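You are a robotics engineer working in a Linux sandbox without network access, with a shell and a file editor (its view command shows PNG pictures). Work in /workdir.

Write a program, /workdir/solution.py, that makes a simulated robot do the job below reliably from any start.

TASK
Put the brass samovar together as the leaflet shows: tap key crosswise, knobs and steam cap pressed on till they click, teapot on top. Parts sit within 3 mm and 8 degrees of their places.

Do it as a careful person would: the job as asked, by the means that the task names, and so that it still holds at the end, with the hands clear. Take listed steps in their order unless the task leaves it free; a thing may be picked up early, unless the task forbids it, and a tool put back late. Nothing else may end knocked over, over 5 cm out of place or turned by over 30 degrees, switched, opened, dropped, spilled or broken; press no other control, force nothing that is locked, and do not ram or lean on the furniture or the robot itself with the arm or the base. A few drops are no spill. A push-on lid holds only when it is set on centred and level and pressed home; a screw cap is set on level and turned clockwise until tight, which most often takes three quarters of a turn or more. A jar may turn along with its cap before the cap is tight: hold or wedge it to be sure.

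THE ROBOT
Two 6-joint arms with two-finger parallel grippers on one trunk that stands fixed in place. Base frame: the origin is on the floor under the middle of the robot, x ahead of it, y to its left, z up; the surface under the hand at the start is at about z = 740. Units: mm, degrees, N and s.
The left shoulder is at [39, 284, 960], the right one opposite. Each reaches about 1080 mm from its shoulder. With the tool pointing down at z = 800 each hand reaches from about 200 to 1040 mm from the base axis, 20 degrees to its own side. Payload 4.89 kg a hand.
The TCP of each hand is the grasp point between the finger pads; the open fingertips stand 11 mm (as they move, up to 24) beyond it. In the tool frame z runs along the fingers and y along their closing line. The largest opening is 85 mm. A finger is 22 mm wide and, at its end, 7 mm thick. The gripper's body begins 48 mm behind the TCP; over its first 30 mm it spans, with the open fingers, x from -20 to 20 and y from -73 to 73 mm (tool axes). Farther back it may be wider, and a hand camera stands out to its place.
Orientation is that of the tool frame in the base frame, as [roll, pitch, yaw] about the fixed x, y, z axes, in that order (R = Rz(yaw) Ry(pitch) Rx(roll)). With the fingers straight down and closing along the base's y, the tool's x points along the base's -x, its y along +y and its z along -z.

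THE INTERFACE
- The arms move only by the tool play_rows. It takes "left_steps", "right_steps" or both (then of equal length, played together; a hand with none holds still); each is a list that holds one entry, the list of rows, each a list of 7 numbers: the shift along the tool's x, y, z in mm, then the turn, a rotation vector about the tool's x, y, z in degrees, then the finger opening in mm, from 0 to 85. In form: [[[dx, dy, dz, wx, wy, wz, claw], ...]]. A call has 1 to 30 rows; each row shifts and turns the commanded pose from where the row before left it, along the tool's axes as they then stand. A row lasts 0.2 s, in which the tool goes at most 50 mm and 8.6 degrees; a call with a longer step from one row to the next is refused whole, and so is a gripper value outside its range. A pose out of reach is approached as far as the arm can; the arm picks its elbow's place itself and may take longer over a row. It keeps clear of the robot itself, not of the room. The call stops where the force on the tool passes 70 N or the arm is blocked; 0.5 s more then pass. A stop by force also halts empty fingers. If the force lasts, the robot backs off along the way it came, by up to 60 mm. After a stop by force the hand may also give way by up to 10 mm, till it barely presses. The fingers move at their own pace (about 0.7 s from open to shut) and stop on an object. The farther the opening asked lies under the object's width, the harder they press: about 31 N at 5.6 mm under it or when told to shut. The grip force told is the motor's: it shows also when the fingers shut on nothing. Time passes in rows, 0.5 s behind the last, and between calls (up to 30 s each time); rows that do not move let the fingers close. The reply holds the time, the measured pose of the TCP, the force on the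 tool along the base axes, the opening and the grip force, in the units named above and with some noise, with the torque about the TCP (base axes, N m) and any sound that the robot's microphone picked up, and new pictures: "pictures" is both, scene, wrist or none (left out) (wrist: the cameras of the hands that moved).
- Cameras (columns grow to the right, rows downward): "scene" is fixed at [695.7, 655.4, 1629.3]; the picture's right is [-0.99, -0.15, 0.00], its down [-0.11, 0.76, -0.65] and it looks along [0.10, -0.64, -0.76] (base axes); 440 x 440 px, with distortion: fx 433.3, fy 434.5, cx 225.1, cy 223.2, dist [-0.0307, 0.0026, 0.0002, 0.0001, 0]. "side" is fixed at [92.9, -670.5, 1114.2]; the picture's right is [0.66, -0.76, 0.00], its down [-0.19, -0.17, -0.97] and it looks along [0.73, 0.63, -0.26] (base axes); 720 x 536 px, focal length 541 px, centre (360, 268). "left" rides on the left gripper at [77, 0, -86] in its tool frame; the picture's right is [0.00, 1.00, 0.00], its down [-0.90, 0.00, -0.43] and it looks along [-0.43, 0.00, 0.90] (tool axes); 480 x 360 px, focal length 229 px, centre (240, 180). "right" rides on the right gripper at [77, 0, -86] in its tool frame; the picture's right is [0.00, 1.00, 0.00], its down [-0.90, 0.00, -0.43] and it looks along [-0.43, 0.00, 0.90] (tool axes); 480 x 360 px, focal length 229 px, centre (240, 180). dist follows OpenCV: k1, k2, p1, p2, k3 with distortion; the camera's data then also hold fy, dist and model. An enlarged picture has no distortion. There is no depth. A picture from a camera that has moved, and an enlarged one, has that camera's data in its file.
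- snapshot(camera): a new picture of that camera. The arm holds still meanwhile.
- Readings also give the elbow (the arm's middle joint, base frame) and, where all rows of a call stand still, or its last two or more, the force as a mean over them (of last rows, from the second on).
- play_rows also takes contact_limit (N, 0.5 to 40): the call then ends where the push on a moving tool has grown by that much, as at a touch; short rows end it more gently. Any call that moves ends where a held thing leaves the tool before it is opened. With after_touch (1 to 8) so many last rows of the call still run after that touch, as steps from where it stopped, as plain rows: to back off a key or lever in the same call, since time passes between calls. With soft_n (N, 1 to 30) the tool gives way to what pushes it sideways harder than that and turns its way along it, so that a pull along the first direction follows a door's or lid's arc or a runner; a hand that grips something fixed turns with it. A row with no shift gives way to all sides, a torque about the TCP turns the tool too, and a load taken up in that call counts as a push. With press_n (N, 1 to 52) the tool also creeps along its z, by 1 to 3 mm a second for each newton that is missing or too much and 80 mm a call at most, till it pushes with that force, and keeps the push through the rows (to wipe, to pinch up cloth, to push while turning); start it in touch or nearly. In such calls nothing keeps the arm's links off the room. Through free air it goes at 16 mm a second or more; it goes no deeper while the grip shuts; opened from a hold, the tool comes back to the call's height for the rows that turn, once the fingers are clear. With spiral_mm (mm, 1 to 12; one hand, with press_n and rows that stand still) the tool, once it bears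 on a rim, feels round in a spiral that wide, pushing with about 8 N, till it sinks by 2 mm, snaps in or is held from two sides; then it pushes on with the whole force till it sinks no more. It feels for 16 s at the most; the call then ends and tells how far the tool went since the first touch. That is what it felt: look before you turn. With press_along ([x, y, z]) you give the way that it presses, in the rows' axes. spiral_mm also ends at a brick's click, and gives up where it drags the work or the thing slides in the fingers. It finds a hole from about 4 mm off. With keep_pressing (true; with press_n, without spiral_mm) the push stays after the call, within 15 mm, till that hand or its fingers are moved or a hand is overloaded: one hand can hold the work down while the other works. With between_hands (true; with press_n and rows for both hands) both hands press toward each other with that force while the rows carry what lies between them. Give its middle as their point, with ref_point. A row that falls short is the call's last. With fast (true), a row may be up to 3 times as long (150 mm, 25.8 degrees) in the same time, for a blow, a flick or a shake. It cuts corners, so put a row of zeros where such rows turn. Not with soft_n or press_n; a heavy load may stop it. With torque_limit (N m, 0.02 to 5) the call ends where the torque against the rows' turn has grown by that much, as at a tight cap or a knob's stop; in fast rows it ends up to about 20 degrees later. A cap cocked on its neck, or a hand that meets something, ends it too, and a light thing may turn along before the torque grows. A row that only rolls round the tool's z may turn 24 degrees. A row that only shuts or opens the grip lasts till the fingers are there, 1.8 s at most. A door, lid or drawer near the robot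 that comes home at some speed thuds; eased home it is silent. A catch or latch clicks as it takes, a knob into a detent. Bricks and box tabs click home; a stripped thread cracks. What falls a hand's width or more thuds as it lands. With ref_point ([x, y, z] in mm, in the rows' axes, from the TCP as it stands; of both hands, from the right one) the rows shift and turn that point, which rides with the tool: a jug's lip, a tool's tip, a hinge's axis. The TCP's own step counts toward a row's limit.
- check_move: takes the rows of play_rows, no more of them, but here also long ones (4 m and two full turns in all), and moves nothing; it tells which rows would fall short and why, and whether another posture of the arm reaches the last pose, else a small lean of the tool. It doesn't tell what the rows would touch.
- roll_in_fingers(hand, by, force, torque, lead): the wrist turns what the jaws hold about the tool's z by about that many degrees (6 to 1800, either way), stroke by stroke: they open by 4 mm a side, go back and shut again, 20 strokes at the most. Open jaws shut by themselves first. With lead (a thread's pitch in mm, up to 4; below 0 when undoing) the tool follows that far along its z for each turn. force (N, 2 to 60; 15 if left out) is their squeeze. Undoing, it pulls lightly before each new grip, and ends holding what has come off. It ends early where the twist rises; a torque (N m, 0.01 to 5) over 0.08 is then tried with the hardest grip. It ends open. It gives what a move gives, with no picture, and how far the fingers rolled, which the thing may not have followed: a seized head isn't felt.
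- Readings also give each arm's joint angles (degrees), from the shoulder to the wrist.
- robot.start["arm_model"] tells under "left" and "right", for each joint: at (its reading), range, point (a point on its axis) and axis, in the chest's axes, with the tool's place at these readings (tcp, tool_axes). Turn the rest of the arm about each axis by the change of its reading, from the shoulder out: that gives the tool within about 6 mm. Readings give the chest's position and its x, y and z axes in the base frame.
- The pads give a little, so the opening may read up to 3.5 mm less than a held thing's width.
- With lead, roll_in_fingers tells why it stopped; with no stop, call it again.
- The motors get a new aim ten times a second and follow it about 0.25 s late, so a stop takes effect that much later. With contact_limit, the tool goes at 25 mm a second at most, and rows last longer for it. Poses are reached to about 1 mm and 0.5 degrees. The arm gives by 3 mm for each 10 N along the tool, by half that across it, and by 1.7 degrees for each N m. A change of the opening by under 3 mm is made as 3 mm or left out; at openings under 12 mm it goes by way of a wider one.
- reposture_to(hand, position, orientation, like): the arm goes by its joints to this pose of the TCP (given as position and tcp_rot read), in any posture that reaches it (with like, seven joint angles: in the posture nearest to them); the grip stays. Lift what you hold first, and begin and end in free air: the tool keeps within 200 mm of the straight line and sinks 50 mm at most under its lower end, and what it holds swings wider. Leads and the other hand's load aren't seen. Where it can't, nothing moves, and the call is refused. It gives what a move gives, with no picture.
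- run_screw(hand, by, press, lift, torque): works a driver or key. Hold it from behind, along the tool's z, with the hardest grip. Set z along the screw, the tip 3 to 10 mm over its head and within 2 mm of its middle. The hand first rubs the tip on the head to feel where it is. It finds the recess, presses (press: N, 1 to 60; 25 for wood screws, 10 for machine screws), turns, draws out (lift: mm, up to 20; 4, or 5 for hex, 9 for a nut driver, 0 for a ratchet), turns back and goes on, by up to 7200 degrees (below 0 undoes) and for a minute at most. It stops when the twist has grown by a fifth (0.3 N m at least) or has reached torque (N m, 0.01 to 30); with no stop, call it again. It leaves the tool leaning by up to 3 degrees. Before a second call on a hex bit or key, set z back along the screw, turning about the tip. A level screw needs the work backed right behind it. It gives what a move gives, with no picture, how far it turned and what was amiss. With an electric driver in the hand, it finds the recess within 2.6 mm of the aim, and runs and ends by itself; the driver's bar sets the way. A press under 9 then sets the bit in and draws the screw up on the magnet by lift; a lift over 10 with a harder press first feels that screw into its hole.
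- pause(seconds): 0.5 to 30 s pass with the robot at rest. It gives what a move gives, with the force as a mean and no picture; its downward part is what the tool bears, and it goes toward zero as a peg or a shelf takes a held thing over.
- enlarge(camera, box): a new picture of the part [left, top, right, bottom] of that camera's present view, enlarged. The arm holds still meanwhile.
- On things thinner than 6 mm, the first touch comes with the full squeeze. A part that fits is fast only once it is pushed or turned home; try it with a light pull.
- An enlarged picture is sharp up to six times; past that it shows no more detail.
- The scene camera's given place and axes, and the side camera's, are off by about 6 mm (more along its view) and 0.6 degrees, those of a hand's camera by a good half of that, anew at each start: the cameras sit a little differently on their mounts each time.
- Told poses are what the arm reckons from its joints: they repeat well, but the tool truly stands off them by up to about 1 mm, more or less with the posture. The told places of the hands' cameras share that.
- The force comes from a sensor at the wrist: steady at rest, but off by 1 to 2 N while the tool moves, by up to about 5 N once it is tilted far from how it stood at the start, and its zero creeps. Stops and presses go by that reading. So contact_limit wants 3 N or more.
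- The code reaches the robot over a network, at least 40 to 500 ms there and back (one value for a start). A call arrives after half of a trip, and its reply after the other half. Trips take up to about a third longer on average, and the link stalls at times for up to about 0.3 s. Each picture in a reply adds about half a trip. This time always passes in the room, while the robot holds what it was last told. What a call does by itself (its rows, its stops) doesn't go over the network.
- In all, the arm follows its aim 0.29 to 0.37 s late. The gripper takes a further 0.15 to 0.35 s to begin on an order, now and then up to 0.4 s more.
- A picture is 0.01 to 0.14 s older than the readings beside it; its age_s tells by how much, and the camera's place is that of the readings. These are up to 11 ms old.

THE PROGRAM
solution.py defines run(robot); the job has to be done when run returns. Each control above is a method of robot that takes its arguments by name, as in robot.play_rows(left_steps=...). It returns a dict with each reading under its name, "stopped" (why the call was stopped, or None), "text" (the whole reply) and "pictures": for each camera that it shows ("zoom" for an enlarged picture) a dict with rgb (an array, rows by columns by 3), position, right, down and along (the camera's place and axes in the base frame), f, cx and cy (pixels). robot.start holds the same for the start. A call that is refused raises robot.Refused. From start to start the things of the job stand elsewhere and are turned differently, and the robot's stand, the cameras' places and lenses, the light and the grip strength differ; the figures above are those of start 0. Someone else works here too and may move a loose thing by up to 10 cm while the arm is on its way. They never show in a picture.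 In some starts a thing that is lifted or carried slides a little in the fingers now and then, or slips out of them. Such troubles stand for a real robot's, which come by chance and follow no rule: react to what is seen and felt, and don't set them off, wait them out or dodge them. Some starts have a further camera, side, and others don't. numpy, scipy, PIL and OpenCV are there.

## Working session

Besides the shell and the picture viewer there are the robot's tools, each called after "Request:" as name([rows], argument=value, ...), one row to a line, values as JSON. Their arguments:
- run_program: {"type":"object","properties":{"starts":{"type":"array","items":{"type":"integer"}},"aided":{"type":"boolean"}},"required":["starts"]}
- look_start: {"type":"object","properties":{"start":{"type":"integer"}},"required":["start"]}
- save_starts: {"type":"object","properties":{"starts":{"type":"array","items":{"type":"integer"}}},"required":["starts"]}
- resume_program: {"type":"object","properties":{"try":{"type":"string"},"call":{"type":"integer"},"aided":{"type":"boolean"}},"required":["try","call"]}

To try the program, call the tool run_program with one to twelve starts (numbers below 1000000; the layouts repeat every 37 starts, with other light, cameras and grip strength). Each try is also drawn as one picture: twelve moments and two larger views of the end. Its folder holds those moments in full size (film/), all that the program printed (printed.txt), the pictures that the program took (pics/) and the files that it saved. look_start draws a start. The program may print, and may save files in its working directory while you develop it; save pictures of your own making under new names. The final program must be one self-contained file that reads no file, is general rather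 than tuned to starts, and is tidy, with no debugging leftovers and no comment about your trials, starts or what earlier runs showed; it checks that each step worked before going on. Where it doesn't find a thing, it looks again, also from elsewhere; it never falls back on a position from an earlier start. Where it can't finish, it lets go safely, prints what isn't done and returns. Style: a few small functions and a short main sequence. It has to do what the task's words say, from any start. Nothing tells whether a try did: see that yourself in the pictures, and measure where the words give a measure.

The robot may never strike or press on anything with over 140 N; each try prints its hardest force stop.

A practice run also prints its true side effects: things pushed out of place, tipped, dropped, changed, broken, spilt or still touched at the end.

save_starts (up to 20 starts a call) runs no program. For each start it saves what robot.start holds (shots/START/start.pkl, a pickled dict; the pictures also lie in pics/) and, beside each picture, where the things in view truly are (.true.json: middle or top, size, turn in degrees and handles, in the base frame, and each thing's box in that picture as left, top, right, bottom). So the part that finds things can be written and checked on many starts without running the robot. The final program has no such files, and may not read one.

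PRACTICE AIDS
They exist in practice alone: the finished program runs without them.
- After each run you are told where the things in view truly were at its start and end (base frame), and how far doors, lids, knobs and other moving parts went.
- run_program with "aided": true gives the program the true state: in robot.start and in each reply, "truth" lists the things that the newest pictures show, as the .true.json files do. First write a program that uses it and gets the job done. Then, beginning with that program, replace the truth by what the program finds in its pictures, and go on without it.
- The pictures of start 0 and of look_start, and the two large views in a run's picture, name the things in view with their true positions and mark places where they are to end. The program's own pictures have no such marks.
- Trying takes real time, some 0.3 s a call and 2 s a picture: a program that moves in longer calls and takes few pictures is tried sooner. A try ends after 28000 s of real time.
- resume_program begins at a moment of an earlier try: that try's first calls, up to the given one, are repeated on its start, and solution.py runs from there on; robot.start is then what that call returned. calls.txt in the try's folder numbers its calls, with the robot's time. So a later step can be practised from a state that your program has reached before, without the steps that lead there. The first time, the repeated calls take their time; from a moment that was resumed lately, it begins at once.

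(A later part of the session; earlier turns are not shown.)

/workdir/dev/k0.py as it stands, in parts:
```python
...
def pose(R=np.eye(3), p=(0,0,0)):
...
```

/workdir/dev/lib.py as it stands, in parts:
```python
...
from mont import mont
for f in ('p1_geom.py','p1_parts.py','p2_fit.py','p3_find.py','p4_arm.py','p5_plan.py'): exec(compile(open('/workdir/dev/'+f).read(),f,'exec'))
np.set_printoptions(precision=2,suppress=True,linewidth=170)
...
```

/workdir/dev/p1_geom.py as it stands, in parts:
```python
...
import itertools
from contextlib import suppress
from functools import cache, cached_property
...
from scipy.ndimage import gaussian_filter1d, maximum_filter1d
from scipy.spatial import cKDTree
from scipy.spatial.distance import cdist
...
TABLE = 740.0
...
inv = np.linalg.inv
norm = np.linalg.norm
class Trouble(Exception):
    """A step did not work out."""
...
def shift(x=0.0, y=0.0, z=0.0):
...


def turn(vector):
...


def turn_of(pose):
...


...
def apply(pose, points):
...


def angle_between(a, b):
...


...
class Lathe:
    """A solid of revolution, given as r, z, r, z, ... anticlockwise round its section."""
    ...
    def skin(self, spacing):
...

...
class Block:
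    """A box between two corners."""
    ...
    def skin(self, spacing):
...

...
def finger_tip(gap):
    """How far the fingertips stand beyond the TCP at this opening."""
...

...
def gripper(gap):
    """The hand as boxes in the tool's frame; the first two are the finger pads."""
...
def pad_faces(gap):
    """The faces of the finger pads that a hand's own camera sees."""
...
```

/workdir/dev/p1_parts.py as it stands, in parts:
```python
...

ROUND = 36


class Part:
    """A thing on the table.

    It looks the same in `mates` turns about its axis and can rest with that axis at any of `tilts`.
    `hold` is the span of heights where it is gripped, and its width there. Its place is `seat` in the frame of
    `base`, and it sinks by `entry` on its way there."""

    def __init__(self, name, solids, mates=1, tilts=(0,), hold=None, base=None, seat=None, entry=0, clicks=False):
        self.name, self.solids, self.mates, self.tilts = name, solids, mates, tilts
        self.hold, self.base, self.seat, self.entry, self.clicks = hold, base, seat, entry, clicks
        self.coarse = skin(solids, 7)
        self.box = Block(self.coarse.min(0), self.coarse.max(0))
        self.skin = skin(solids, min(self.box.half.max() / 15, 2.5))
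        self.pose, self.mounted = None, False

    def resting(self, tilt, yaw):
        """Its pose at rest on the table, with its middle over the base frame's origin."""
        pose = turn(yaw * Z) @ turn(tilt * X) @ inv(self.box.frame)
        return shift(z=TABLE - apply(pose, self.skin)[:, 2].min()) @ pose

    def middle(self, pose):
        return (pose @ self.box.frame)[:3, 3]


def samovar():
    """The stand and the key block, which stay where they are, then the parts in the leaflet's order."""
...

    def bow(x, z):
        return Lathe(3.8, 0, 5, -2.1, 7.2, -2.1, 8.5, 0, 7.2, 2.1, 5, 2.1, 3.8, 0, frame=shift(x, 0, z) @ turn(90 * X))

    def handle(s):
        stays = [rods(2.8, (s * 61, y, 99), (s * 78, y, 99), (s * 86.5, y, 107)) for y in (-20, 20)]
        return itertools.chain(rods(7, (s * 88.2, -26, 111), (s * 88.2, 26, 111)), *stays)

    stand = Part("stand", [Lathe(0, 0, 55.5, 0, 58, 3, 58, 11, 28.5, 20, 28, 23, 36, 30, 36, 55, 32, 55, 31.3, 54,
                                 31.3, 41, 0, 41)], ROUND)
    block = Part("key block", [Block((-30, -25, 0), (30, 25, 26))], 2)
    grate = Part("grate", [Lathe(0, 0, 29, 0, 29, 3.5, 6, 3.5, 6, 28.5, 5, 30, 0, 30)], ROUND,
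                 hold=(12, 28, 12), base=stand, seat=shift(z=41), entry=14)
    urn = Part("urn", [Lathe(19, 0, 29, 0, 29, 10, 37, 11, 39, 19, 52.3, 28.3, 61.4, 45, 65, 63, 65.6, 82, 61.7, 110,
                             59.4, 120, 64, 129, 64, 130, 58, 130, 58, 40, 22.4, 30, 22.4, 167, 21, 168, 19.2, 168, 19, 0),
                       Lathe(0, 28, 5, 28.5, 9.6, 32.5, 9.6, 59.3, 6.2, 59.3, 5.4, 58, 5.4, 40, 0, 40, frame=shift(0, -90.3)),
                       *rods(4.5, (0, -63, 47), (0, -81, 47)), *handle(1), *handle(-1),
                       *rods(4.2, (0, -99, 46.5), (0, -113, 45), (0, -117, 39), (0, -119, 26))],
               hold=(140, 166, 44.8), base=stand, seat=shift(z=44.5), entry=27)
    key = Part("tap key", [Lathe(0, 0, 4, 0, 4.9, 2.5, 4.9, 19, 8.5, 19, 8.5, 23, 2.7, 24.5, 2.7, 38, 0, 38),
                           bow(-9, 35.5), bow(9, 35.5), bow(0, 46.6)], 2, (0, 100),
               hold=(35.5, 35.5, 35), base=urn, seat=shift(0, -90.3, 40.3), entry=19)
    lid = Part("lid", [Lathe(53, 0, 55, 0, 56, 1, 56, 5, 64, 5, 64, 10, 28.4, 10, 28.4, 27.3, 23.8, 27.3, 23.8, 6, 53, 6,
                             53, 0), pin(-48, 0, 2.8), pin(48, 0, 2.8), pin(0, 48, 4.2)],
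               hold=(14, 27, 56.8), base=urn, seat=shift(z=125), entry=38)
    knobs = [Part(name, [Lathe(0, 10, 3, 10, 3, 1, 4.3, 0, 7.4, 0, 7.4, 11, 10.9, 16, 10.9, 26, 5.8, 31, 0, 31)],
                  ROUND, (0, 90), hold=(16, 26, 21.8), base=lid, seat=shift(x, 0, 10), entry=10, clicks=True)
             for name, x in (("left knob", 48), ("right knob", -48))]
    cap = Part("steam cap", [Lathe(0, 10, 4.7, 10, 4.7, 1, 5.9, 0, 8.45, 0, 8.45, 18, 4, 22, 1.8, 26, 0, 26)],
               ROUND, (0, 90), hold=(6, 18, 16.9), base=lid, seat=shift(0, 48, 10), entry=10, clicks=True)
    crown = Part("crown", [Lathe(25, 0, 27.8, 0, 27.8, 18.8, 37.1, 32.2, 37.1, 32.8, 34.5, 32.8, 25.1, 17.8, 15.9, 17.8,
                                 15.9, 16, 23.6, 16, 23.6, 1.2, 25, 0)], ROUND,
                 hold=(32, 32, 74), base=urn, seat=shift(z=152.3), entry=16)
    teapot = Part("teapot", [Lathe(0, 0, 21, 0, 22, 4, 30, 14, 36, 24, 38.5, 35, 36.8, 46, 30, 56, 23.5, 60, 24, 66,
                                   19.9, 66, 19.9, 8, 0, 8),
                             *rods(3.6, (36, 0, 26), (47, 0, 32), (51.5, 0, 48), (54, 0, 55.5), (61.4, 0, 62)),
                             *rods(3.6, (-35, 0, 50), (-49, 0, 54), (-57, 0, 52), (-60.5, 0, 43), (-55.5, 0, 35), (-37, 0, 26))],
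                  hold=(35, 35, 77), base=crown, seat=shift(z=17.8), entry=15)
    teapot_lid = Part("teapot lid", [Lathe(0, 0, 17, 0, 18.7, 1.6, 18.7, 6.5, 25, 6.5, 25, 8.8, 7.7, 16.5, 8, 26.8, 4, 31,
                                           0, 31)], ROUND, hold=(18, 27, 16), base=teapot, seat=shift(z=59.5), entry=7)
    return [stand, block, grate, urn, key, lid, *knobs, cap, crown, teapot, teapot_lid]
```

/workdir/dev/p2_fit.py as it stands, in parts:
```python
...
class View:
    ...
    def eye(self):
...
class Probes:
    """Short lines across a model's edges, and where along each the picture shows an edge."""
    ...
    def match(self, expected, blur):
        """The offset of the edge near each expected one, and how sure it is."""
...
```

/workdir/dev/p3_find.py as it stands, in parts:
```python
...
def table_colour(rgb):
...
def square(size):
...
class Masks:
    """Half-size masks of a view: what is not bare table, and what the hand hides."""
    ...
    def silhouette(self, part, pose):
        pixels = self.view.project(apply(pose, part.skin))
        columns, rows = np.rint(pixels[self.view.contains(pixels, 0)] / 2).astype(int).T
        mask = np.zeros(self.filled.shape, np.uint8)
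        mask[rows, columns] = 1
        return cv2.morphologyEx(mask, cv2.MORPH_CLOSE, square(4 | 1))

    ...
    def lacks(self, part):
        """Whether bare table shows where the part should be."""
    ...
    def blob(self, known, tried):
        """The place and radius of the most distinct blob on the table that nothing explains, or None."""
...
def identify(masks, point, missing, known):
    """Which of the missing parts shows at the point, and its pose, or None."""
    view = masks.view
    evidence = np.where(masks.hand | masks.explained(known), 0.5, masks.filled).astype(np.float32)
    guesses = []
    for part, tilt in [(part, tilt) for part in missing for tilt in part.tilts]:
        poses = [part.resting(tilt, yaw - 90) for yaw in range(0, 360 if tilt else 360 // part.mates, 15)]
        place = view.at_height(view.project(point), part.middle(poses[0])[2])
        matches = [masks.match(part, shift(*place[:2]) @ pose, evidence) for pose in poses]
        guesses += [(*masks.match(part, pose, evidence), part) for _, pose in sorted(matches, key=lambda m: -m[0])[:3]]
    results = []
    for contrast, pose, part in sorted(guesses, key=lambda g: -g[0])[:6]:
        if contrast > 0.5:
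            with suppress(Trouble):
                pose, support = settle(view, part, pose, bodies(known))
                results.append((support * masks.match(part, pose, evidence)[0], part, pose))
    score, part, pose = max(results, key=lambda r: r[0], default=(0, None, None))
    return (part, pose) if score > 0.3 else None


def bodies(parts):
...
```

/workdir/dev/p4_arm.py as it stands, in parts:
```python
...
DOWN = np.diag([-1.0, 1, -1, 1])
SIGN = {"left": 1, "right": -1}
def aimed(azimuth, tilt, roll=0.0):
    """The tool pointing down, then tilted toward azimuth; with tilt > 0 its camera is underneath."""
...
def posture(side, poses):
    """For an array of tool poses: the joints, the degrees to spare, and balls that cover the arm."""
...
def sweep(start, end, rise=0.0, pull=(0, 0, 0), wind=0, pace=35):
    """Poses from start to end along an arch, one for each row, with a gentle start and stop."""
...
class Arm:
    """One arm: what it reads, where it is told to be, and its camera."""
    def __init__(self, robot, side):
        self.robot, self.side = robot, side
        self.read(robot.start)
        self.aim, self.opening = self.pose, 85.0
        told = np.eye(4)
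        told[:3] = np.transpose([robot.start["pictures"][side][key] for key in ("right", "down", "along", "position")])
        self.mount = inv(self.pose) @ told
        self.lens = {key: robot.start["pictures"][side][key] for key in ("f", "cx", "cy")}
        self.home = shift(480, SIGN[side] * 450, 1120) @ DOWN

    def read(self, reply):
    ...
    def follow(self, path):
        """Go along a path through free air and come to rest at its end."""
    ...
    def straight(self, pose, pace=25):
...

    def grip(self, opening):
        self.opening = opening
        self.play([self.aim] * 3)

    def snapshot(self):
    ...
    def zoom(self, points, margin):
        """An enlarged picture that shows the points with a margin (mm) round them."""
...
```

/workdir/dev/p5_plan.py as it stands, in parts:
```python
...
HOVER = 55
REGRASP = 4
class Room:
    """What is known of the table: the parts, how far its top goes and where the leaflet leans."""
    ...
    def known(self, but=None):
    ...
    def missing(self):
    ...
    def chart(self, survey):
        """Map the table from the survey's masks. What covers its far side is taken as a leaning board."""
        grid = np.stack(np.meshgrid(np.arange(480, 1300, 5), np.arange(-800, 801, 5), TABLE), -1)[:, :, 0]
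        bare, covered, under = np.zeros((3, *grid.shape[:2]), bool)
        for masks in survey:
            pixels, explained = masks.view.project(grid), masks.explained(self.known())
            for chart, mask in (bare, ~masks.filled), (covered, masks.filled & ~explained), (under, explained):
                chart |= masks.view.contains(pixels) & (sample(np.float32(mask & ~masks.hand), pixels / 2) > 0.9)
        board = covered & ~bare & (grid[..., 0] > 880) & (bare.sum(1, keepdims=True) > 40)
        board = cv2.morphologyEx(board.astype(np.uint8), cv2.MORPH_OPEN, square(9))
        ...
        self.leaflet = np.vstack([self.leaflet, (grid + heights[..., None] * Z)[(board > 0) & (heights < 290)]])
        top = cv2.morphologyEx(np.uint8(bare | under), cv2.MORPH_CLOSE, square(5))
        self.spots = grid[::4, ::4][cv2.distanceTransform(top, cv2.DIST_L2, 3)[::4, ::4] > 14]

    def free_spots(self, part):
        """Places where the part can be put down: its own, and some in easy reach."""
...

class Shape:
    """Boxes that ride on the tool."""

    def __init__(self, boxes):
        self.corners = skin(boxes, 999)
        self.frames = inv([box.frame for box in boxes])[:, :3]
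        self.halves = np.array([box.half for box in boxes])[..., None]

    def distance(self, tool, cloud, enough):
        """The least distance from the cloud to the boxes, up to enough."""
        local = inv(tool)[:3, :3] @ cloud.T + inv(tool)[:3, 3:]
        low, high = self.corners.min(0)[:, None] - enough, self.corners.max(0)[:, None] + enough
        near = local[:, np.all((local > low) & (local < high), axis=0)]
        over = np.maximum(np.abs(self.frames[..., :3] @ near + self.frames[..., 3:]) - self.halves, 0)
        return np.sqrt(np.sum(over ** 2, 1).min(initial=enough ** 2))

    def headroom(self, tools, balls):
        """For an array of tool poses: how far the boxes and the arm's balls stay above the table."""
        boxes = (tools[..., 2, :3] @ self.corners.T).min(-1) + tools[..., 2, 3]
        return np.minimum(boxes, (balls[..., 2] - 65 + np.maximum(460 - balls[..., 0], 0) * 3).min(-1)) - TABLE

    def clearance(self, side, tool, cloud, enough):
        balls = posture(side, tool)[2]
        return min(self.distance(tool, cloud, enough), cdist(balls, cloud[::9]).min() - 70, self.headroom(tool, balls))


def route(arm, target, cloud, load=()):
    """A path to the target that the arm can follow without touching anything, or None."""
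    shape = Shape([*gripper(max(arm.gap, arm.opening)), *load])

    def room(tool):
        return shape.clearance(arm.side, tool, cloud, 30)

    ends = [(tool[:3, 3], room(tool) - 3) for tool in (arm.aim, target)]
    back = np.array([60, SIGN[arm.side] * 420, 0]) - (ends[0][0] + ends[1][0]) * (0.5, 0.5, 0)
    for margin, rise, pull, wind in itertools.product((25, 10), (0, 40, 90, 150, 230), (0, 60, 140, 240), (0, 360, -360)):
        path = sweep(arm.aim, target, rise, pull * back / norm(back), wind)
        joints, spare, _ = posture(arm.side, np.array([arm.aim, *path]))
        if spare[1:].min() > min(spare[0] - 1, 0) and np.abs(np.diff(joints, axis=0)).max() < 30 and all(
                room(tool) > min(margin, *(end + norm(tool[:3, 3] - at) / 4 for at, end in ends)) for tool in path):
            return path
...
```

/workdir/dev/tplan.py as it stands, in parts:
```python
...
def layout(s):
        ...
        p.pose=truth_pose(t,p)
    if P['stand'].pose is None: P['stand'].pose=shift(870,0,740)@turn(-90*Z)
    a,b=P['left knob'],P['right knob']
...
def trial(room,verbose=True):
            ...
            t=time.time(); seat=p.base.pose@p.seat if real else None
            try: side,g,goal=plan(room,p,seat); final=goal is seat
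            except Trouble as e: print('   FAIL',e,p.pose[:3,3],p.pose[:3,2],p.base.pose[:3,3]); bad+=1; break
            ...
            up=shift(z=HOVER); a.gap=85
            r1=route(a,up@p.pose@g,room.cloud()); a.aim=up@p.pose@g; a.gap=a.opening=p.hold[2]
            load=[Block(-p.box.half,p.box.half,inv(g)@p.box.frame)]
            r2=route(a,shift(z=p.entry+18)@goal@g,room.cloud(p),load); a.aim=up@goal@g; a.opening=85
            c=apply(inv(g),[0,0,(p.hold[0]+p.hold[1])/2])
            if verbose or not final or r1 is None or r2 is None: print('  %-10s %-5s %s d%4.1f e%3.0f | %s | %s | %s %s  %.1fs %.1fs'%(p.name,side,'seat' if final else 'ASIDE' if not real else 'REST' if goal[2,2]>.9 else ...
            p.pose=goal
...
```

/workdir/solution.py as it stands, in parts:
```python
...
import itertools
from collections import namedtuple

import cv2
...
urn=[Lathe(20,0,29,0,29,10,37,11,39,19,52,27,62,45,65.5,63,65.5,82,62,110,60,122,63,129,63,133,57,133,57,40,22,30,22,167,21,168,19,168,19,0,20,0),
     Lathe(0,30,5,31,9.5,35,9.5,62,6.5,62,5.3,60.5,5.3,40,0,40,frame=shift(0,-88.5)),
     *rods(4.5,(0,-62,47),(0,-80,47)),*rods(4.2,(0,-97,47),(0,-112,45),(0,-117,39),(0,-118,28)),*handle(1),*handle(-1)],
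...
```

```bash
cd /workdir/dev && python - <<'E'
s=open('p1_parts.py').read()
s=s.replace('''ROUND = 36
''','''ROUND = 36
ANY_TURN, ANY_LEAN = range(0, 360, 10), range(-150, 151, 10)

# The fingers close, `width` apart, on the stretch of the frame's z axis from `low` to `high`.
# The tool may be turned about that axis, and lean away from it.
Hold = namedtuple("Hold", "low high width turns leans frame", defaults=((0,), range(-60, 61, 10), np.eye(4)))
''')
s=s.replace('''    `hold` is the span of heights where it is gripped, and its width there. Its place is `seat` in the frame of
    `base`, and it sinks by `entry` on its way there."""''','''    Its place is `seat` in the frame of `base`, and it sinks by `entry` on its way there."""''')
for a,b in [("hold=(12, 28, 12)","holds=[Hold(12, 28, 12)]"),("hold=(140, 166, 44.8)","holds=[Hold(140, 166, 44.8, ANY_TURN)]"),
 ("hold=(35.5, 35.5, 35), ","holds=[Hold(35.5, 35.5, 35, [90], ANY_LEAN), Hold(33, 47, 4.3)],\n               "),("hold=(14, 27, 56.8)","holds=[Hold(14, 27, 56.8, ANY_TURN)]"),
 ("hold=(16, 26, 21.8), ","holds=[Hold(16, 26, 21.8, leans=ANY_LEAN), endwise(31)],\n                  "),("hold=(6, 18, 16.9), ","holds=[Hold(6, 18, 16.9, leans=ANY_LEAN), endwise(26)],\n               "),("hold=(32, 32, 74)","holds=[Hold(32, 32, 74)]"),("hold=(35, 35, 77)","holds=[Hold(35, 35, 77, ANY_TURN)]"),("hold=(18, 27, 16)","holds=[Hold(18, 27, 16)]"),("hold=None","holds=()"),("self.hold, self.base, self.seat, self.entry, self.clicks = hold,","self.holds, self.base, self.seat, self.entry, self.clicks = holds,")]:
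    assert a in s,a
    s=s.replace(a,b)
s=s.replace('''    stand = Part(''','''    def endwise(length):
        return Hold(0, 0, length, (0, 180), [0], shift(z=length / 2) @ turn(90 * X))

    stand = Part(''')
open('p1_parts.py','w').write(s)
s=open('p1_geom.py').read()
s=s.replace("from contextlib","from collections import namedtuple\nfrom contextlib").replace("import cKDTree","import ConvexHull, cKDTree")
open('p1_geom.py','w').write(s)

s=open('p5_plan.py').read()
s=s[:s.index("class Shape:")]+'''class Shape:
    """Boxes that ride on the tool."""

    def __init__(self, boxes):
        corners = skin(boxes, 999)
        self.corners = corners[ConvexHull(corners).vertices]
        self.frames = inv([box.frame for box in boxes])[:, :3]
        self.halves = np.array([box.half for box in boxes])[..., None]

    def distance(self, tool, cloud, enough):
        """The least distance from the cloud to the boxes, up to enough."""
        local = inv(tool)[:3, :3] @ cloud.T + inv(tool)[:3, 3:]
        low, high = self.corners.min(0)[:, None] - enough, self.corners.max(0)[:, None] + enough
        near = local[:, np.all((local > low) & (local < high), axis=0)]
        over = np.maximum(np.abs(self.frames[..., :3] @ near + self.frames[..., 3:]) - self.halves, 0)
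        return np.sqrt(np.sum(over ** 2, 1).min(initial=enough ** 2))

    def headroom(self, tools, balls):
        """For an array of tool poses: how far the boxes and the arm's balls stay above the table."""
        boxes = (tools[..., 2, :3] @ self.corners.T).min(-1) + tools[..., 2, 3]
        return np.minimum(boxes, (balls[..., 2] - 65 + np.maximum(460 - balls[..., 0], 0) * 3).min(-1)) - TABLE


def loaded(part, held, gap):
    """The hand's shape with a part in it."""
    return Shape([*gripper(gap), Block(-part.box.half, part.box.half, held @ part.box.frame)])


def route(side, start, target, shape, cloud):
    """A path from start to target that the arm can follow without touching anything, or None."""
    def room(tool):
        balls = posture(side, tool)[2]
        return min(shape.distance(tool, cloud, 30), cdist(balls, cloud[::5]).min() - 65, shape.headroom(tool, balls))

    ends = [(tool[:3, 3], room(tool) - 2) for tool in (start, target)]
    back = np.array([60, SIGN[side] * 420, 0]) - (ends[0][0] + ends[1][0]) * (0.5, 0.5, 0)
    for margin, rise, pull, wind in itertools.product((25, 10), (0, 40, 90, 150, 230), (0, 60, 140, 240), (0, 360, -360)):
        path = sweep(start, target, rise, pull * back / norm(back), wind)
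        joints, spare, _ = posture(side, np.array([start, *path]))
        if spare[1:].min() > min(spare[0] - 1, 0) and np.abs(np.diff(joints, axis=0)).max() < 30 and all(
                room(tool) > min(margin, *(end + norm(tool[:3, 3] - at) / 8 for at, end in ends)) for tool in path):
            return path
    return None


class Grasps:
    """The tool's poses, in the part's frame, in which it can hold the part.

    The first index tells the way of holding; the second runs over the part's equal turns."""
    TOUCHES = (12, 0), (8, 0), (5, 0), (3.5, 0), (6, 5), (6, -5), (3.5, 3.5), (3.5, -3.5), (3.5, 7), (3.5, -7)

    def __init__(self, part):
        self.part = part
        self.shapes = [Shape(gripper(hold.width + 4)[:8] + gripper(opening_for(hold.width))) for hold in part.holds]
        ways, costs, self.holds = [], [], []
        for index, (low, high, width, turns, leans, frame) in enumerate(part.holds):
            heights, tip = {(low + high) / 2, max(high - 2.5, low)}, finger_tip(width)
            aims = [shift(z=z) @ aimed(yaw, lean) for z in heights for lean in leans for yaw in turns]
            tools = np.array([aim @ shift(x, 0, depth - tip) for aim in aims for depth, x in self.TOUCHES])
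            line = inv(tools) @ np.linspace((0, 0, low, 1), (0, 0, high, 1), 12).T
            inside = np.minimum(11 - np.abs(line[:, 0]), tip - line[:, 2])
            ways.append(frame @ tools)
            costs.append(10 / inside.max(1) + 1 / (inside > 1).mean(1) - 1 + 2 * index)
            self.holds += [index] * len(tools)
        self.costs = np.concatenate(costs)
        self.tools = np.array([turn(360 / part.mates * k * Z) for k in range(part.mates)]) @ np.vstack(ways)[:, None]

    @cache
    def fits(self, way):
        return self.shapes[self.holds[way]].distance(self.tools[way, 0], self.part.skin, 2) > 1.6


def opening_for(width):
    return min(max(width + 14, 24), 85)


class Access:
    """The cost, for each hand, of each grasp of a part at one pose. Collisions are checked on demand."""
    APPROACH = (0, 2.4), (HOVER / 2, 2.4), (HOVER, 5)

    def __init__(self, grasps, pose, cloud):
        self.grasps, self.pose, self.cloud = grasps, pose, cloud
        upward = pose[2, :3] @ grasps.tools[..., :3, :3]
        ways, mates = np.nonzero((np.abs(upward[..., 1]) < 0.4) & (upward[..., 2] < 0.1))
        tools = pose @ grasps.tools[ways, mates]
        self.costs = np.full((2, *upward.shape[:2]), np.inf, np.float32)
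        for costs, side in zip(self.costs, SIGN):
            _, spare, balls = posture(side, tools)
            spare = np.minimum(spare, posture(side, shift(z=HOVER + 5) @ tools)[1])
            height = np.choose(np.take(grasps.holds, ways), [shape.headroom(tools, balls) for shape in grasps.shapes])
            strain = 20 / (np.maximum(spare, 0) + 3) + 3 / np.maximum(height, 1)
            strain += 15 * np.abs(tools[:, 2, 1]) + 4 * (1 + tools[:, 2, 2])
            costs[ways, mates] = np.where((spare > 2) & (height > 1.5), strain, np.inf)

    @cached_property
    def near(self):
        return self.cloud[norm(self.cloud - self.grasps.part.middle(self.pose), axis=1) < 330]

    def tool(self, hand, way):
        """The tool's pose for the cheapest turn of this grasp, or None if that has to be struck off."""
        mate = self.costs[hand, way].argmin()
        tool, shape = self.pose @ self.grasps.tools[way, mate], self.grasps.shapes[self.grasps.holds[way]]
        if any(shape.distance(shift(z=z) @ tool, self.near, 6) < least for z, least in self.APPROACH):
            self.costs[:, way, mate] = np.inf
        elif cdist(posture(list(SIGN)[hand], tool)[2], self.cloud[::25]).min() < 75:
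            self.costs[hand, way, mate] = np.inf
        else:
            return tool
        return None


Move = namedtuple("Move", "cost hand way pick put end")


def shared_grasp(start, end):
    """The cheapest move with one grasp that suits both poses."""
    while np.isfinite((costs := start.grasps.costs + start.costs.min(-1) + end.costs.min(-1)).min()):
        hand, way = np.unravel_index(costs.argmin(), costs.shape)
        if not start.grasps.fits(way):
            start.grasps.costs[way] = np.inf
        elif (put := end.tool(hand, way)) is not None and (pick := start.tool(hand, way)) is not None:
            return Move(costs.min(), hand, way, pick, put, end)
    return Move(np.inf, *[None] * 5)


def cheapest_chain(stops, ends, legs):
    """The cheapest series of stops from the first to one of the ends, as far as is known, and its cost."""
    costs = np.array([stop.costs.min(-1) + (stop.grasps.costs + REGRASP) / 2 for stop in stops]).reshape(len(stops), -1)
    done = np.array([stop in ends for stop in stops])
    to_go, chains = np.where(done, 0, np.inf), [[stop] for stop in stops]
    for _ in range(legs):
        arrive = costs + to_go[:, None]
        total = costs + arrive.min(0)
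        following = arrive.argmin(0)[total.argmin(1)]
        chains = [[stop] + ([] if end else chains[k]) for stop, end, k in zip(stops, done, following)]
        to_go = np.where(done, 0, total.min(1))
    return chains[0], to_go[0]


def first_move(stops, ends, legs, cloud):
    """The first move of the cheapest chain that can be carried out, or None."""
    part, holds, up = stops[0].grasps.part, stops[0].grasps.holds, shift(z=HOVER)
    while np.isfinite((found := cheapest_chain(stops, ends, legs))[1]):
        moves = [shared_grasp(*pair) for pair in itertools.pairwise(found[0])]
        if sum(move.cost + REGRASP for move in moves) < found[1] + 0.5:
            _, hand, way, pick, put, end = moves[0]
            shape = loaded(part, inv(put) @ end.pose, part.holds[holds[way]].width)
            if route(list(SIGN)[hand], up @ pick, up @ put, shape, cloud) is not None:
                return moves[0]
            alike = np.sum((inv(put) @ end.pose @ end.grasps.tools)[..., [0, 1, 2], [0, 1, 2]], -1) > 2.9
            end.costs[hand][alike] = np.inf
    return None


def plan(room, part, seat):
    """The part's next move toward the seat; without a seat, to anywhere clear of the samovar.

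    Returns the hand, the grasp, its width, and the part's pose after the move."""
    grasps, cloud = Grasps(part), room.cloud(part, fine=True)
    start = Access(grasps, part.pose, cloud)
    ends = [] if seat is None else [Access(grasps, seat, cloud)]
    move = ends and first_move([start, *ends], ends, 1, room.cloud(part))
    if not move or move.cost > 12:
        rests = [Access(grasps, shift(*spot[:2]) @ part.resting(tilt, yaw), cloud) for spot in room.free_spots(part)
                 for tilt in part.tilts for yaw in range(0, 360 if tilt else 360 // part.mates, 30)]
        move = first_move([start, *ends, *rests], ends or rests, 3, room.cloud(part))
    if not move:
        raise Trouble(f"no hand can bring the {part.name} to its place")
    grasp = inv(move.end.pose) @ move.put
    part.pose = move.pick @ inv(grasp)
    return list(SIGN)[move.hand], grasp, part.holds[grasps.holds[move.way]].width, move.end.pose


def hemmed_in(room, part, urn):
    """Whether the part will be hard to get at once the urn is in its place."""
    seat = urn.base.pose @ urn.seat
    if norm((part.middle(part.pose) - seat[:3, 3])[:2]) > 260:
        return False
    crowded = Access(Grasps(part), part.pose, np.vstack([room.cloud(part, fine=True), apply(seat, urn.skin)]))
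    free = Access(crowded.grasps, part.pose, room.cloud(part, fine=True))
    return shared_grasp(crowded, crowded).cost > shared_grasp(free, free).cost + 2.5
'''
open('p5_plan.py','w').write(s)
s=open('tplan.py').read()
s=s.replace("side,g,goal=plan","side,g,w,goal=plan").replace("p.hold[2]","w").replace("(p.hold[0]+p.hold[1])/2","(p.holds[0][0]+p.holds[0][1])/2")
s=s.replace("route(a,up@p.pose@g,room.cloud())","route(side,a.aim,up@p.pose@g,Shape(gripper(85)),room.cloud())").replace("route(a,shift(z=p.entry+18)@goal@g,room.cloud(p),load)","route(side,a.aim,shift(z=p.entry+18)@goal@g,loaded(p,inv(g),w),room.cloud(p))")
s=s.replace("%-5s %s d%4.1f","%-5s %s w%2.0f d%4.1f").replace("'LIE ',finger","'LIE ',w,finger")
s=s.replace("P['stand'].pose=shift(870,0,740)","P['stand'].pose=shift(870,100 if s==16 else 0,740)")
open('tplan.py','w').write(s)
E
export OMP_NUM_THREADS=1 OPENBLAS_NUM_THREADS=1; (timeout 550 python tplan.py 0 1 2 3 4 5 6 7 8 9 > /tmp/a.txt 2>&1 &  timeout 550 python tplan.py 10 11 12 13 14 15 16 17 18 19 > /tmp/b.txt 2>&1; wait); cat /tmp/a.txt /tmp/b.txt | grep -v "steam cap .* REST.*[0-9] [0-9]*  [0-9.]*s"
```

```text
0 [870. -50.]
  tap key    left  ASIDE w35 d12.0 e  0 | az -32 tilt 20 q6  -18 sp 24 | az  -0 tilt 20 q6    5 sp 60 | 21 8  0.4s 0.0s
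  left knob  right LIE  w22 d 3.9 e -1 | az  52 tilt 10 q6  -44 sp 53 | az -60 tilt 10 q6   60 sp 46 | 20 18  3.6s 0.0s
1 [870. -50.]
  left knob  right ASIDE w31 d 6.0 e -5 | az  37 tilt 30 q6  161 sp  9 | az  90 tilt  0 q6  105 sp 60 | 26 13  2.4s 0.1s
  urn        left  REST w45 d12.0 e -0 | az -10 tilt 20 q6   -3 sp 26 | az -70 tilt 20 q6  -92 sp 48 | 18 11  1.3s 0.0s
  steam cap  right LIE  w17 d 5.0 e -0 | az -22 tilt  0 q6  -57 sp 57 | az-150 tilt  0 q6   68 sp 54 | 17 20  7.2s 0.0s
2 [870. -50.]
  steam cap  right ASIDE w17 d 3.5 e  0 | az  23 tilt 10 q6  -16 sp 33 | az 120 tilt 10 q6 -109 sp 61 | 5 16  2.0s 0.0s
3 [870.   0.]
  lid        right ASIDE w57 d 5.0 e  0 | az   0 tilt  0 q6  133 sp 40 | az   0 tilt  0 q6  -47 sp 53 | 19 24  2.3s 0.1s
4 [820. 100.]
  right knob left  LIE  w22 d 5.0 e -0 | az  53 tilt 10 q6   78 sp 44 | az  60 tilt 10 q6   58 sp 60 | 34 17  6.5s 0.1s
5 [870.   0.]
  tap key    right ASIDE w35 d12.0 e -0 | az   0 tilt  0 q6   54 sp 52 | az   0 tilt  0 q6 -108 sp 61 | 18 24  0.4s 0.0s
  steam cap  right LIE  w26 d 3.5 e  7 | az  10 tilt 10 q6   -2 sp 22 | az  30 tilt  0 q6  -17 sp 60 | 16 14  8.5s 0.2s
6 [820.   0.]
  left knob  left  ASIDE w22 d 6.0 e  3 | az -14 tilt  0 q6  -92 sp 43 | az  90 tilt  0 q6    5 sp 59 | 13 17  1.9s 0.0s
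  steam cap  right ASIDE w17 d 5.0 e -0 | az-122 tilt  0 q6   53 sp 55 | az  30 tilt  0 q6 -104 sp 62 | 17 24  1.9s 0.0s
7 [820.   0.]
  tap key    left  ASIDE w 4 d-2.8 e  4 | az  -4 tilt 30 q6   12 sp 22 | az -30 tilt 30 q6    3 sp 46 | 22 12  0.4s 0.0s
8 [820.  50.]
  steam cap  left  LIE  w17 d 5.0 e -3 | az -41 tilt  0 q6 -102 sp 47 | az -30 tilt  0 q6 -111 sp 55 | 22 13  8.1s 0.0s
9 [820.   0.]
  tap key    right ASIDE w35 d12.0 e  0 | az  55 tilt 30 q6  144 sp 24 | az 150 tilt 30 q6   25 sp 59 | 25 16  0.4s 0.1s
10 [820.   0.]
  tap key    right ASIDE w35 d12.0 e -0 | az  -5 tilt 20 q6   22 sp 26 | az 120 tilt 20 q6 -115 sp 57 | 21 20  0.4s 0.0s
11 [870.   0.]
  lid        right REST w57 d 4.2 e  1 | az  39 tilt 20 q6  -28 sp 50 | az-110 tilt 20 q6  105 sp 54 | 18 23  6.0s 0.2s
12 [870.   0.]
  tap key    left  ASIDE w35 d12.0 e  0 | az   0 tilt  0 q6   26 sp 43 | az   0 tilt  0 q6 -105 sp 60 | 8 21  0.4s 0.0s
13 [820.   0.]
  tap key    left  ASIDE w35 d12.0 e  0 | az   0 tilt  0 q6   60 sp 57 | az   0 tilt  0 q6   86 sp 63 | 21 19  0.4s 0.0s
14 [870.   0.]
15 [870.   0.]
  left knob  right LIE  w22 d 5.0 e -0 | az  51 tilt 10 q6  -34 sp 52 | az -30 tilt 10 q6   43 sp 52 | 12 13  7.3s 0.0s
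16 [870. 100.]
  right knob right ASIDE w22 d 3.5 e -0 | az  70 tilt 20 q6  127 sp 26 | az 120 tilt 20 q6   55 sp 58 | 21 11  1.7s 0.0s
  right knob right REST w22 d 3.5 e -0 | az 120 tilt 20 q6 -125 sp 48 | az 140 tilt 70 q6   20 sp 25 | 19 29  5.6s 0.1s
17 [820. -50.]
  left knob  left  ASIDE w22 d 4.7 e  6 | az -30 tilt 30 q6  -12 sp 13 | az  30 tilt 30 q6   36 sp 54 | 23 11  1.9s 0.0s
18 [820.   0.]
  right knob right LIE  w22 d 6.0 e -3 | az -60 tilt  0 q6  -31 sp 30 | az-120 tilt  0 q6   38 sp 54 | 12 10  3.8s 0.0s
  steam cap  right LIE  w26 d 3.5 e  7 | az  -2 tilt 20 q6    4 sp 37 | az-120 tilt  0 q6  122 sp 50 | 21 19  8.5s 0.0s
19 [870.   0.]
  left knob  left  ASIDE w22 d 4.4 e  2 | az -24 tilt 20 q6  -12 sp 36 | az -90 tilt 20 q6  -73 sp 56 | 5 11  1.6s 0.0s
  steam cap  right LIE  w17 d 4.1 e  3 | az  33 tilt 10 q6  -32 sp 35 | az -60 tilt 10 q6   64 sp 51 | 18 15  8.4s 0.0s
```

```bash
cd /workdir/dev && python - <<'E'
s=open('p4_arm.py').read()
s=s.replace('''        self.home = shift(480, SIGN[side] * 450, 1120) @ DOWN
''','''        self.green = table_colour(robot.start["pictures"][side]["rgb"])
        self.home = shift(480, SIGN[side] * 450, 1120) @ DOWN
''')
s=s.replace('''    def grip(self, opening):''','''    def lower(self, pose, slow):
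        """Go down to the pose, slowly over the last stretch. Returns whether a touch ended it."""
        near = shift(z=min(slow, self.aim[2, 3] - pose[2, 3])) @ pose
        return self.play([*sweep(self.aim, near, pace=5), *sweep(near, pose, pace=1.6), pose, pose], contact_limit=4) is not None

    def grip(self, opening):''')
s+='''
    def calibrate(self):
        """Find how the camera truly sits on the hand, from a picture of the finger pads."""
        self.grip(50)
        faces = pad_faces(self.gap)
        view = self.zoom(apply(self.pose, skin(faces, 99)), 6)
        view.hand = [], self.pose
        pose, support = fit([view], faces, self.pose, np.array([3, 3, 3, 0.35, 0.35, 0.35]), view.camera)
        if support < 0.55:
            raise Trouble(f"the {self.side} camera does not show the finger pads clearly")
        self.mount = inv(pose) @ view.camera
'''
open('p4_arm.py','w').write(s)
s=open('p1_parts.py').read()
old=s[s.index("    knobs = ["):s.index("    cap = Part(")]
s=s.replace(old,'''    knob = [Lathe(0, 10, 3, 10, 3, 1, 4.3, 0, 7.4, 0, 7.4, 11, 10.9, 16, 10.9, 26, 5.8, 31, 0, 31)]
    knobs = [Part(name, knob, ROUND, (0, 90), holds=[Hold(16, 26, 21.8, leans=ANY_LEAN), endwise(31)],
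                  base=lid, seat=shift(x, 0, 10), entry=10, clicks=True) for name, x in (("left knob", 48), ("right knob", -48))]
''')
open('p1_parts.py','w').write(s)
s=open('p3_find.py').read()
s=s.replace("for part in missing for tilt in part.tilts]:","for part in {id(part.solids): part for part in missing}.values() for tilt in part.tilts]:").replace("square(4 | 1)","square(5)")
open('p3_find.py','w').write(s)
E
cat > p6_job.py <<'E'


# ---------------------------------------------------------------- the job

UP = shift(z=HOVER)
ON_TABLE = np.array([2.5, 2.5, 0.7, 0.2, 0.2, 3])
ON_SEAT = np.array([1.5, 1.5, 1, 0.6, 0.6, 2])
IN_HAND = np.array([1, 0.5, 1, 0.7, 2, 0.7])
LOOKOUTS = [(720, 340, 1090, 0), (720, 90, 1090, 0), (800, 220, 1060, -50), (640, 450, 1030, 0), (780, 120, 1060, 60)]


class Fitter:
    """Both arms and what they know of the room."""

    def __init__(self, robot):
        self.room = Room()
        self.arms = {side: Arm(robot, side) for side in SIGN}

    def go(self, arm, target, shape=None):
        """Move the arm through free air, by way of its home if there is no direct path."""
        shape = shape or Shape(gripper(arm.gap) + gripper(arm.opening))
        for stops in [arm.aim, target], [arm.aim, arm.home, target]:
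            paths = [route(arm.side, *pair, shape, self.room.cloud()) for pair in itertools.pairwise(stops)]
            if all(path is not None for path in paths):
                return arm.follow(np.vstack(paths))
        raise Trouble(f"the {arm.side} arm finds no free path")

    def travel(self, arm, target, shape=None):
        """Send the other arm home, then move this one."""
        for other in self.arms.values():
            if other is not arm and norm(other.aim - other.home) > 5:
                self.go(other, other.home)
        self.go(arm, target, shape)

    def scan(self, arm):
        """Take a picture, forget parts that have gone and identify what is new."""
        masks, tried = Masks(arm.snapshot(), arm.green), []
        for part in self.room.known():
            if not part.mounted and masks.lacks(part):
                part.pose = None
        while self.room.missing() and len(tried) < 14 and (blob := masks.blob(self.room.known(), tried)):
            tried.append(blob)
            close = Masks(arm.zoom([blob[0]], 1.3 * blob[1] + 25), arm.green)
            if found := identify(close, blob[0], self.room.missing(), self.room.known()):
                found[0].pose = found[1]
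        return masks

    def lookouts(self, stations):
        """Scan from each station with each arm."""
        for side, (x, y, z, yaw) in itertools.product(SIGN, stations):
            self.arms[side].opening = 85
            self.travel(self.arms[side], shift(x, SIGN[side] * y, z) @ aimed(SIGN[side] * yaw, 0))
            yield self.scan(self.arms[side])

    def search(self, *parts):
        """Look from more and more places until these parts are found."""
        scans = itertools.chain(self.lookouts(LOOKOUTS[:2]), self.lookouts(LOOKOUTS[2:]))
        while lost := [part.name for part in parts if part.pose is None]:
            if next(scans, None) is None:
                raise Trouble(f"the {lost[0]} is nowhere to be seen")

    def prepare(self):
        """Calibrate both cameras, find all parts and map the table."""
        for arm in self.arms.values():
            self.go(arm, arm.home)
            arm.calibrate()
        survey = list(self.lookouts(LOOKOUTS[:2]))
        with suppress(Trouble):
            self.search(*self.room.parts)
        self.room.chart(survey)

    def measure(self, arm, part, pose, spread, frame=None, others=()):
        """Fit the part near the pose in an enlarged picture, widening the search once if need be."""
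        view = arm.zoom(apply(pose, part.coarse), 8)
        others = [*bodies(self.room.known(part)), *others]
        frame = shift(*part.middle(pose)) if frame is None else frame
        found, support = max((fit([view], part.solids, pose, spread * k, frame, others) for k in (1, 3)),
                             key=lambda result: result[1] - 0.004 * norm(result[0][:3, 3] - pose[:3, 3]))
        if support < 0.35:
            raise Trouble(f"the {part.name} is not where it should be")
        return found

    def pick(self, arm, part, grasp, width):
        """Take the part up. Returns its pose in the hand."""
        arm.opening = opening_for(width)
        self.travel(arm, UP @ part.pose @ grasp)
        planned, part.pose = part.pose, None
        part.pose = self.measure(arm, part, planned, ON_TABLE)
        arm.straight(UP @ part.pose @ grasp)
        if arm.lower(part.pose @ grasp, 4):
            raise Trouble(f"the fingers met something at the {part.name}")
        held, part.pose = inv(arm.pose) @ part.pose, None
        arm.grip(0)
        if abs(arm.gap - width) > 3.5:
            raise Trouble(f"the fingers missed the {part.name}")
        arm.straight(UP @ arm.aim)
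        return held

    def aim_part(self, arm, part, held, goal):
        """Measure the part in the hand, and its seat if it is bound there. Returns both poses."""
        if arm.gap < 2:
            raise Trouble(f"the {part.name} has slipped out")
        carried = self.measure(arm, part, arm.pose @ held, IN_HAND, arm.pose @ shift(z=finger_tip(arm.gap) - 8))
        if goal is None:
            part.base.pose = self.measure(arm, part.base, part.base.pose, ON_SEAT, others=[(part.solids, carried)])
            goal = part.base.pose @ part.seat
        return inv(arm.pose) @ carried, goal

    def put(self, arm, part, held, goal):
        """Set the held part down at the goal on the table, or without a goal in its seat."""
        entry = part.entry if goal is None else 0
        above = shift(z=entry + 18)
        expected = part.base.pose @ part.seat if goal is None else goal
        self.travel(arm, above @ expected @ inv(held), loaded(part, held, arm.gap))
        for _ in range(3):
            held, target = self.aim_part(arm, part, held, goal)
            tool = target @ inv(held)
            arm.straight(shift(z=entry + 7) @ tool)
            arm.lower(shift(z=-4) @ tool + shift(*(arm.aim - arm.pose)[:2, 3]) - np.eye(4), 99)
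            proud = arm.pose[2, 3] - tool[2, 3]
            if proud < (entry - 2.5 if part.clicks and entry else 2.5):
                break
            arm.straight(above @ tool)
        else:
            raise Trouble(f"the {part.name} does not go down into its place")
        clicked = part.clicks and goal is None and press(arm)
        arm.grip(opening_for(arm.gap))
        part.pose = target
        arm.straight(UP @ arm.aim)
        return clicked

    def move(self, part, seat):
        """Plan and make one move of the part. Returns whether it has been set in its seat."""
        side, grasp, width, goal = plan(self.room, part, seat)
        arm = self.arms[side]
        held = self.pick(arm, part, grasp, width)
        clicked = self.put(arm, part, held, None if goal is seat else goal)
        if goal is seat:
            part.pose = self.measure(arm, part, part.pose, ON_SEAT)
            error = inv(part.base.pose @ part.seat) @ part.pose
            part.mounted = norm(error[:3, 3]) < 3 and norm(turn_of(error)) < 8 and clicked == part.clicks

    def mount(self, part):
        for _ in range(6):
            self.search(part, part.base)
            self.move(part, part.base.pose @ part.seat)
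            if part.mounted:
                return


def press(arm):
    """Push straight down, harder and harder, until something clicks."""
    arm.play([arm.aim] * 3)
    rest = arm.force
    for _ in range(30):
        push = arm.force - rest
        if push[2] > 50 or "click" in arm.text:
            break
        arm.play([shift(*0.12 * push[:2], -1.3) @ arm.aim] * 4)
    clicked = "click" in arm.text
    arm.play([shift(z=0.45 * (arm.force - rest)[2]) @ arm.aim] * 3)
    return clicked


def run(robot):
    fitter = Fitter(robot)
    fitter.prepare()
    _, _, grate, urn, *later = fitter.room.parts
    fitter.mount(grate)
    for part in later:
        if hemmed_in(fitter.room, part, urn):
            fitter.move(part, None)
    for part in urn, *later:
        fitter.mount(part)
    for arm in fitter.arms.values():
        fitter.go(arm, arm.home)
E
cat > dbg.py <<'E'


# ======== development only
import pickle, traceback, time as _time
np.set_printoptions(precision=1, suppress=True, linewidth=200)
LOG = []; STATE = dict(t=0, n=0)
def say(*a): print('%5.0f #%d' % (STATE['t'], STATE['n']), *a)
def overlay(view, solids, pose, others, label):
    im = view.rgb.copy()
    try:
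        P = Probes(view, solids, pose, others); o, w = P.match(np.zeros(len(P.pixels)), 1.5)
        for p, k in zip(P.pixels, w): cv2.circle(im, tuple(np.rint(p * 8).astype(int)), 6, (0, 255, 255) if k > .3 else (255, 0, 255), -1, cv2.LINE_AA, 3)
    except Trouble: pass
    cv2.putText(im, label, (4, 18), 0, .6, (255, 255, 0), 2)
    cv2.imwrite('f%03d.jpg' % STATE['n'], im[..., ::-1])
def pack(view): return dict(rgb=view.rgb, f=view.f, c=view.centre, tool=view.tool, camera=view.camera, gap=STATE.get('gap'))
_fit = fit
def fit(views, solids, pose, spread, frame=None, others=()):
    r = _fit(views, solids, pose, spread, frame, others); STATE.setdefault('fits', []).append((views[0], solids, others, r)); return r
_measure = Fitter.measure
def measure(self, arm, part, pose, spread, frame=None, others=(), **k):
    STATE['fits'] = []; found = None; STATE['gap'] = arm.gap
    try:
        found = _measure(self, arm, part, pose, spread, frame, others, **k); return found
    finally:
        F = shift(*part.middle(pose)) if frame is None else frame
        kind = 'hand ' if frame is not None else 'table' if spread is ON_TABLE else 'seat '
        if STATE['fits']:
            view, solids, oth, r = STATE['fits'][0]; got = r[0] if found is None else found
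            d = inv(F) @ got @ inv(pose) @ F
            say('  look', kind, part.name, 'sup', ' '.join('%.2f' % f[3][1] for f in STATE['fits']), 'd', d[:3, 3], turn_of(d), 'at', got[:3, 3], 'FAILED' * (found is None))
            overlay(view, solids, got, oth, '%d %s %s' % (STATE['n'], kind, part.name))
            LOG.append(dict(kind=kind, n=STATE['n'], name=part.name, view=pack(view), pose=pose, spread=spread, frame=frame, got=got, others=[(p.name, p.pose) for p in self.room.known(part)], extra=[p for _, p in others]))
        else: say('  look', kind, part.name, 'out of sight')
Fitter.measure = measure
_identify = identify
def identify(masks, point, missing, known):
    STATE['fits'] = []; r = _identify(masks, point, missing, known)
    say('  blob', point[:2], r and (r[0].name, r[0].middle(r[1]), 'tilt %.0f yaw %.0f' % (angle_between(r[1][:3, 2], Z), np.degrees(np.arctan2(r[1][1, 0], r[1][0, 0])))), ' '.join('%.2f' % f[3][1] for f in STATE['fits']))
    overlay(masks.view, r[0].solids if r else [Block((0,0,0),(1,1,1))], r[1] if r else np.eye(4), bodies(known), '%d %s' % (STATE['n'], r and r[0].name))
    LOG.append(dict(kind='blob', n=STATE['n'], view=pack(masks.view), point=point, missing=[p.name for p in missing], others=[(p.name, p.pose) for p in known], got=r and (r[0].name, r[1])))
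    return r
def _desc(side, T):
    z = T[:3, 2]; q, sp, _ = posture(side, T)
    return 'az%.0f tilt%.0f q6 %.0f sp%.0f' % (np.degrees(np.arctan2(z[1], z[0])), angle_between(z, -Z), q[5], sp)
_plan = plan
def plan(room, part, seat):
    t = _time.time(); r = _plan(room, part, seat)
    say('PLAN', part.name, r[0], 'w', r[2], 'SEAT' if r[3] is seat else ('rest', r[3][:3, 3], round(r[3][2, 2])), _desc(r[0], part.pose @ r[1]), '->', _desc(r[0], r[3] @ r[1]), '%.1fs' % (_time.time() - t))
    return r
_play = Arm.play
def play(self, poses, **o):
    r = _play(self, poses, **o)
    sound = [l for l in self.text.split('\n') if 'sound' in l.lower() or 'click' in l or 'thud' in l]
    if r or o or sound or STATE.get('pressing'): say('    play', o, 'z %.1f' % self.pose[2, 3], 'to go', (poses[-1] - self.pose)[:3, 3], 'F', self.force, 'gap', self.gap, r or '', sound or '')
    return r
Arm.play = play
_press = press
def press(*a, **k):
    STATE['pressing'] = True
    try: return _press(*a, **k)
    finally: STATE['pressing'] = False
_tinit = Trouble.__init__
class Spy:
    def __init__(self, robot): self.robot = robot; self.start = robot.start; self.Refused = robot.Refused
    def __getattr__(self, name):
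        def call(**k):
            r = getattr(self.robot, name)(**k); STATE['n'] += 1; STATE['t'] = r.get('t', STATE['t']); return r
        return call
_run = run
def run(robot):
    try: _run(Spy(robot))
    except Exception: print(traceback.format_exc())
    pickle.dump(LOG, open('log.pkl', 'wb'))
E
cat > build.sh <<'E'
#!/bin/sh
cd /workdir/dev
cat p1_geom.py p1_parts.py p2_fit.py p3_find.py p4_arm.py p5_plan.py p6_job.py "$@" > ../solution.py
python -c "import ast;ast.parse(open('/workdir/solution.py').read())"
E
chmod +x build.sh; ./build.sh dbg.py; wc ../solution.py
```

```text
 1151  7412 58271 ../solution.py
```

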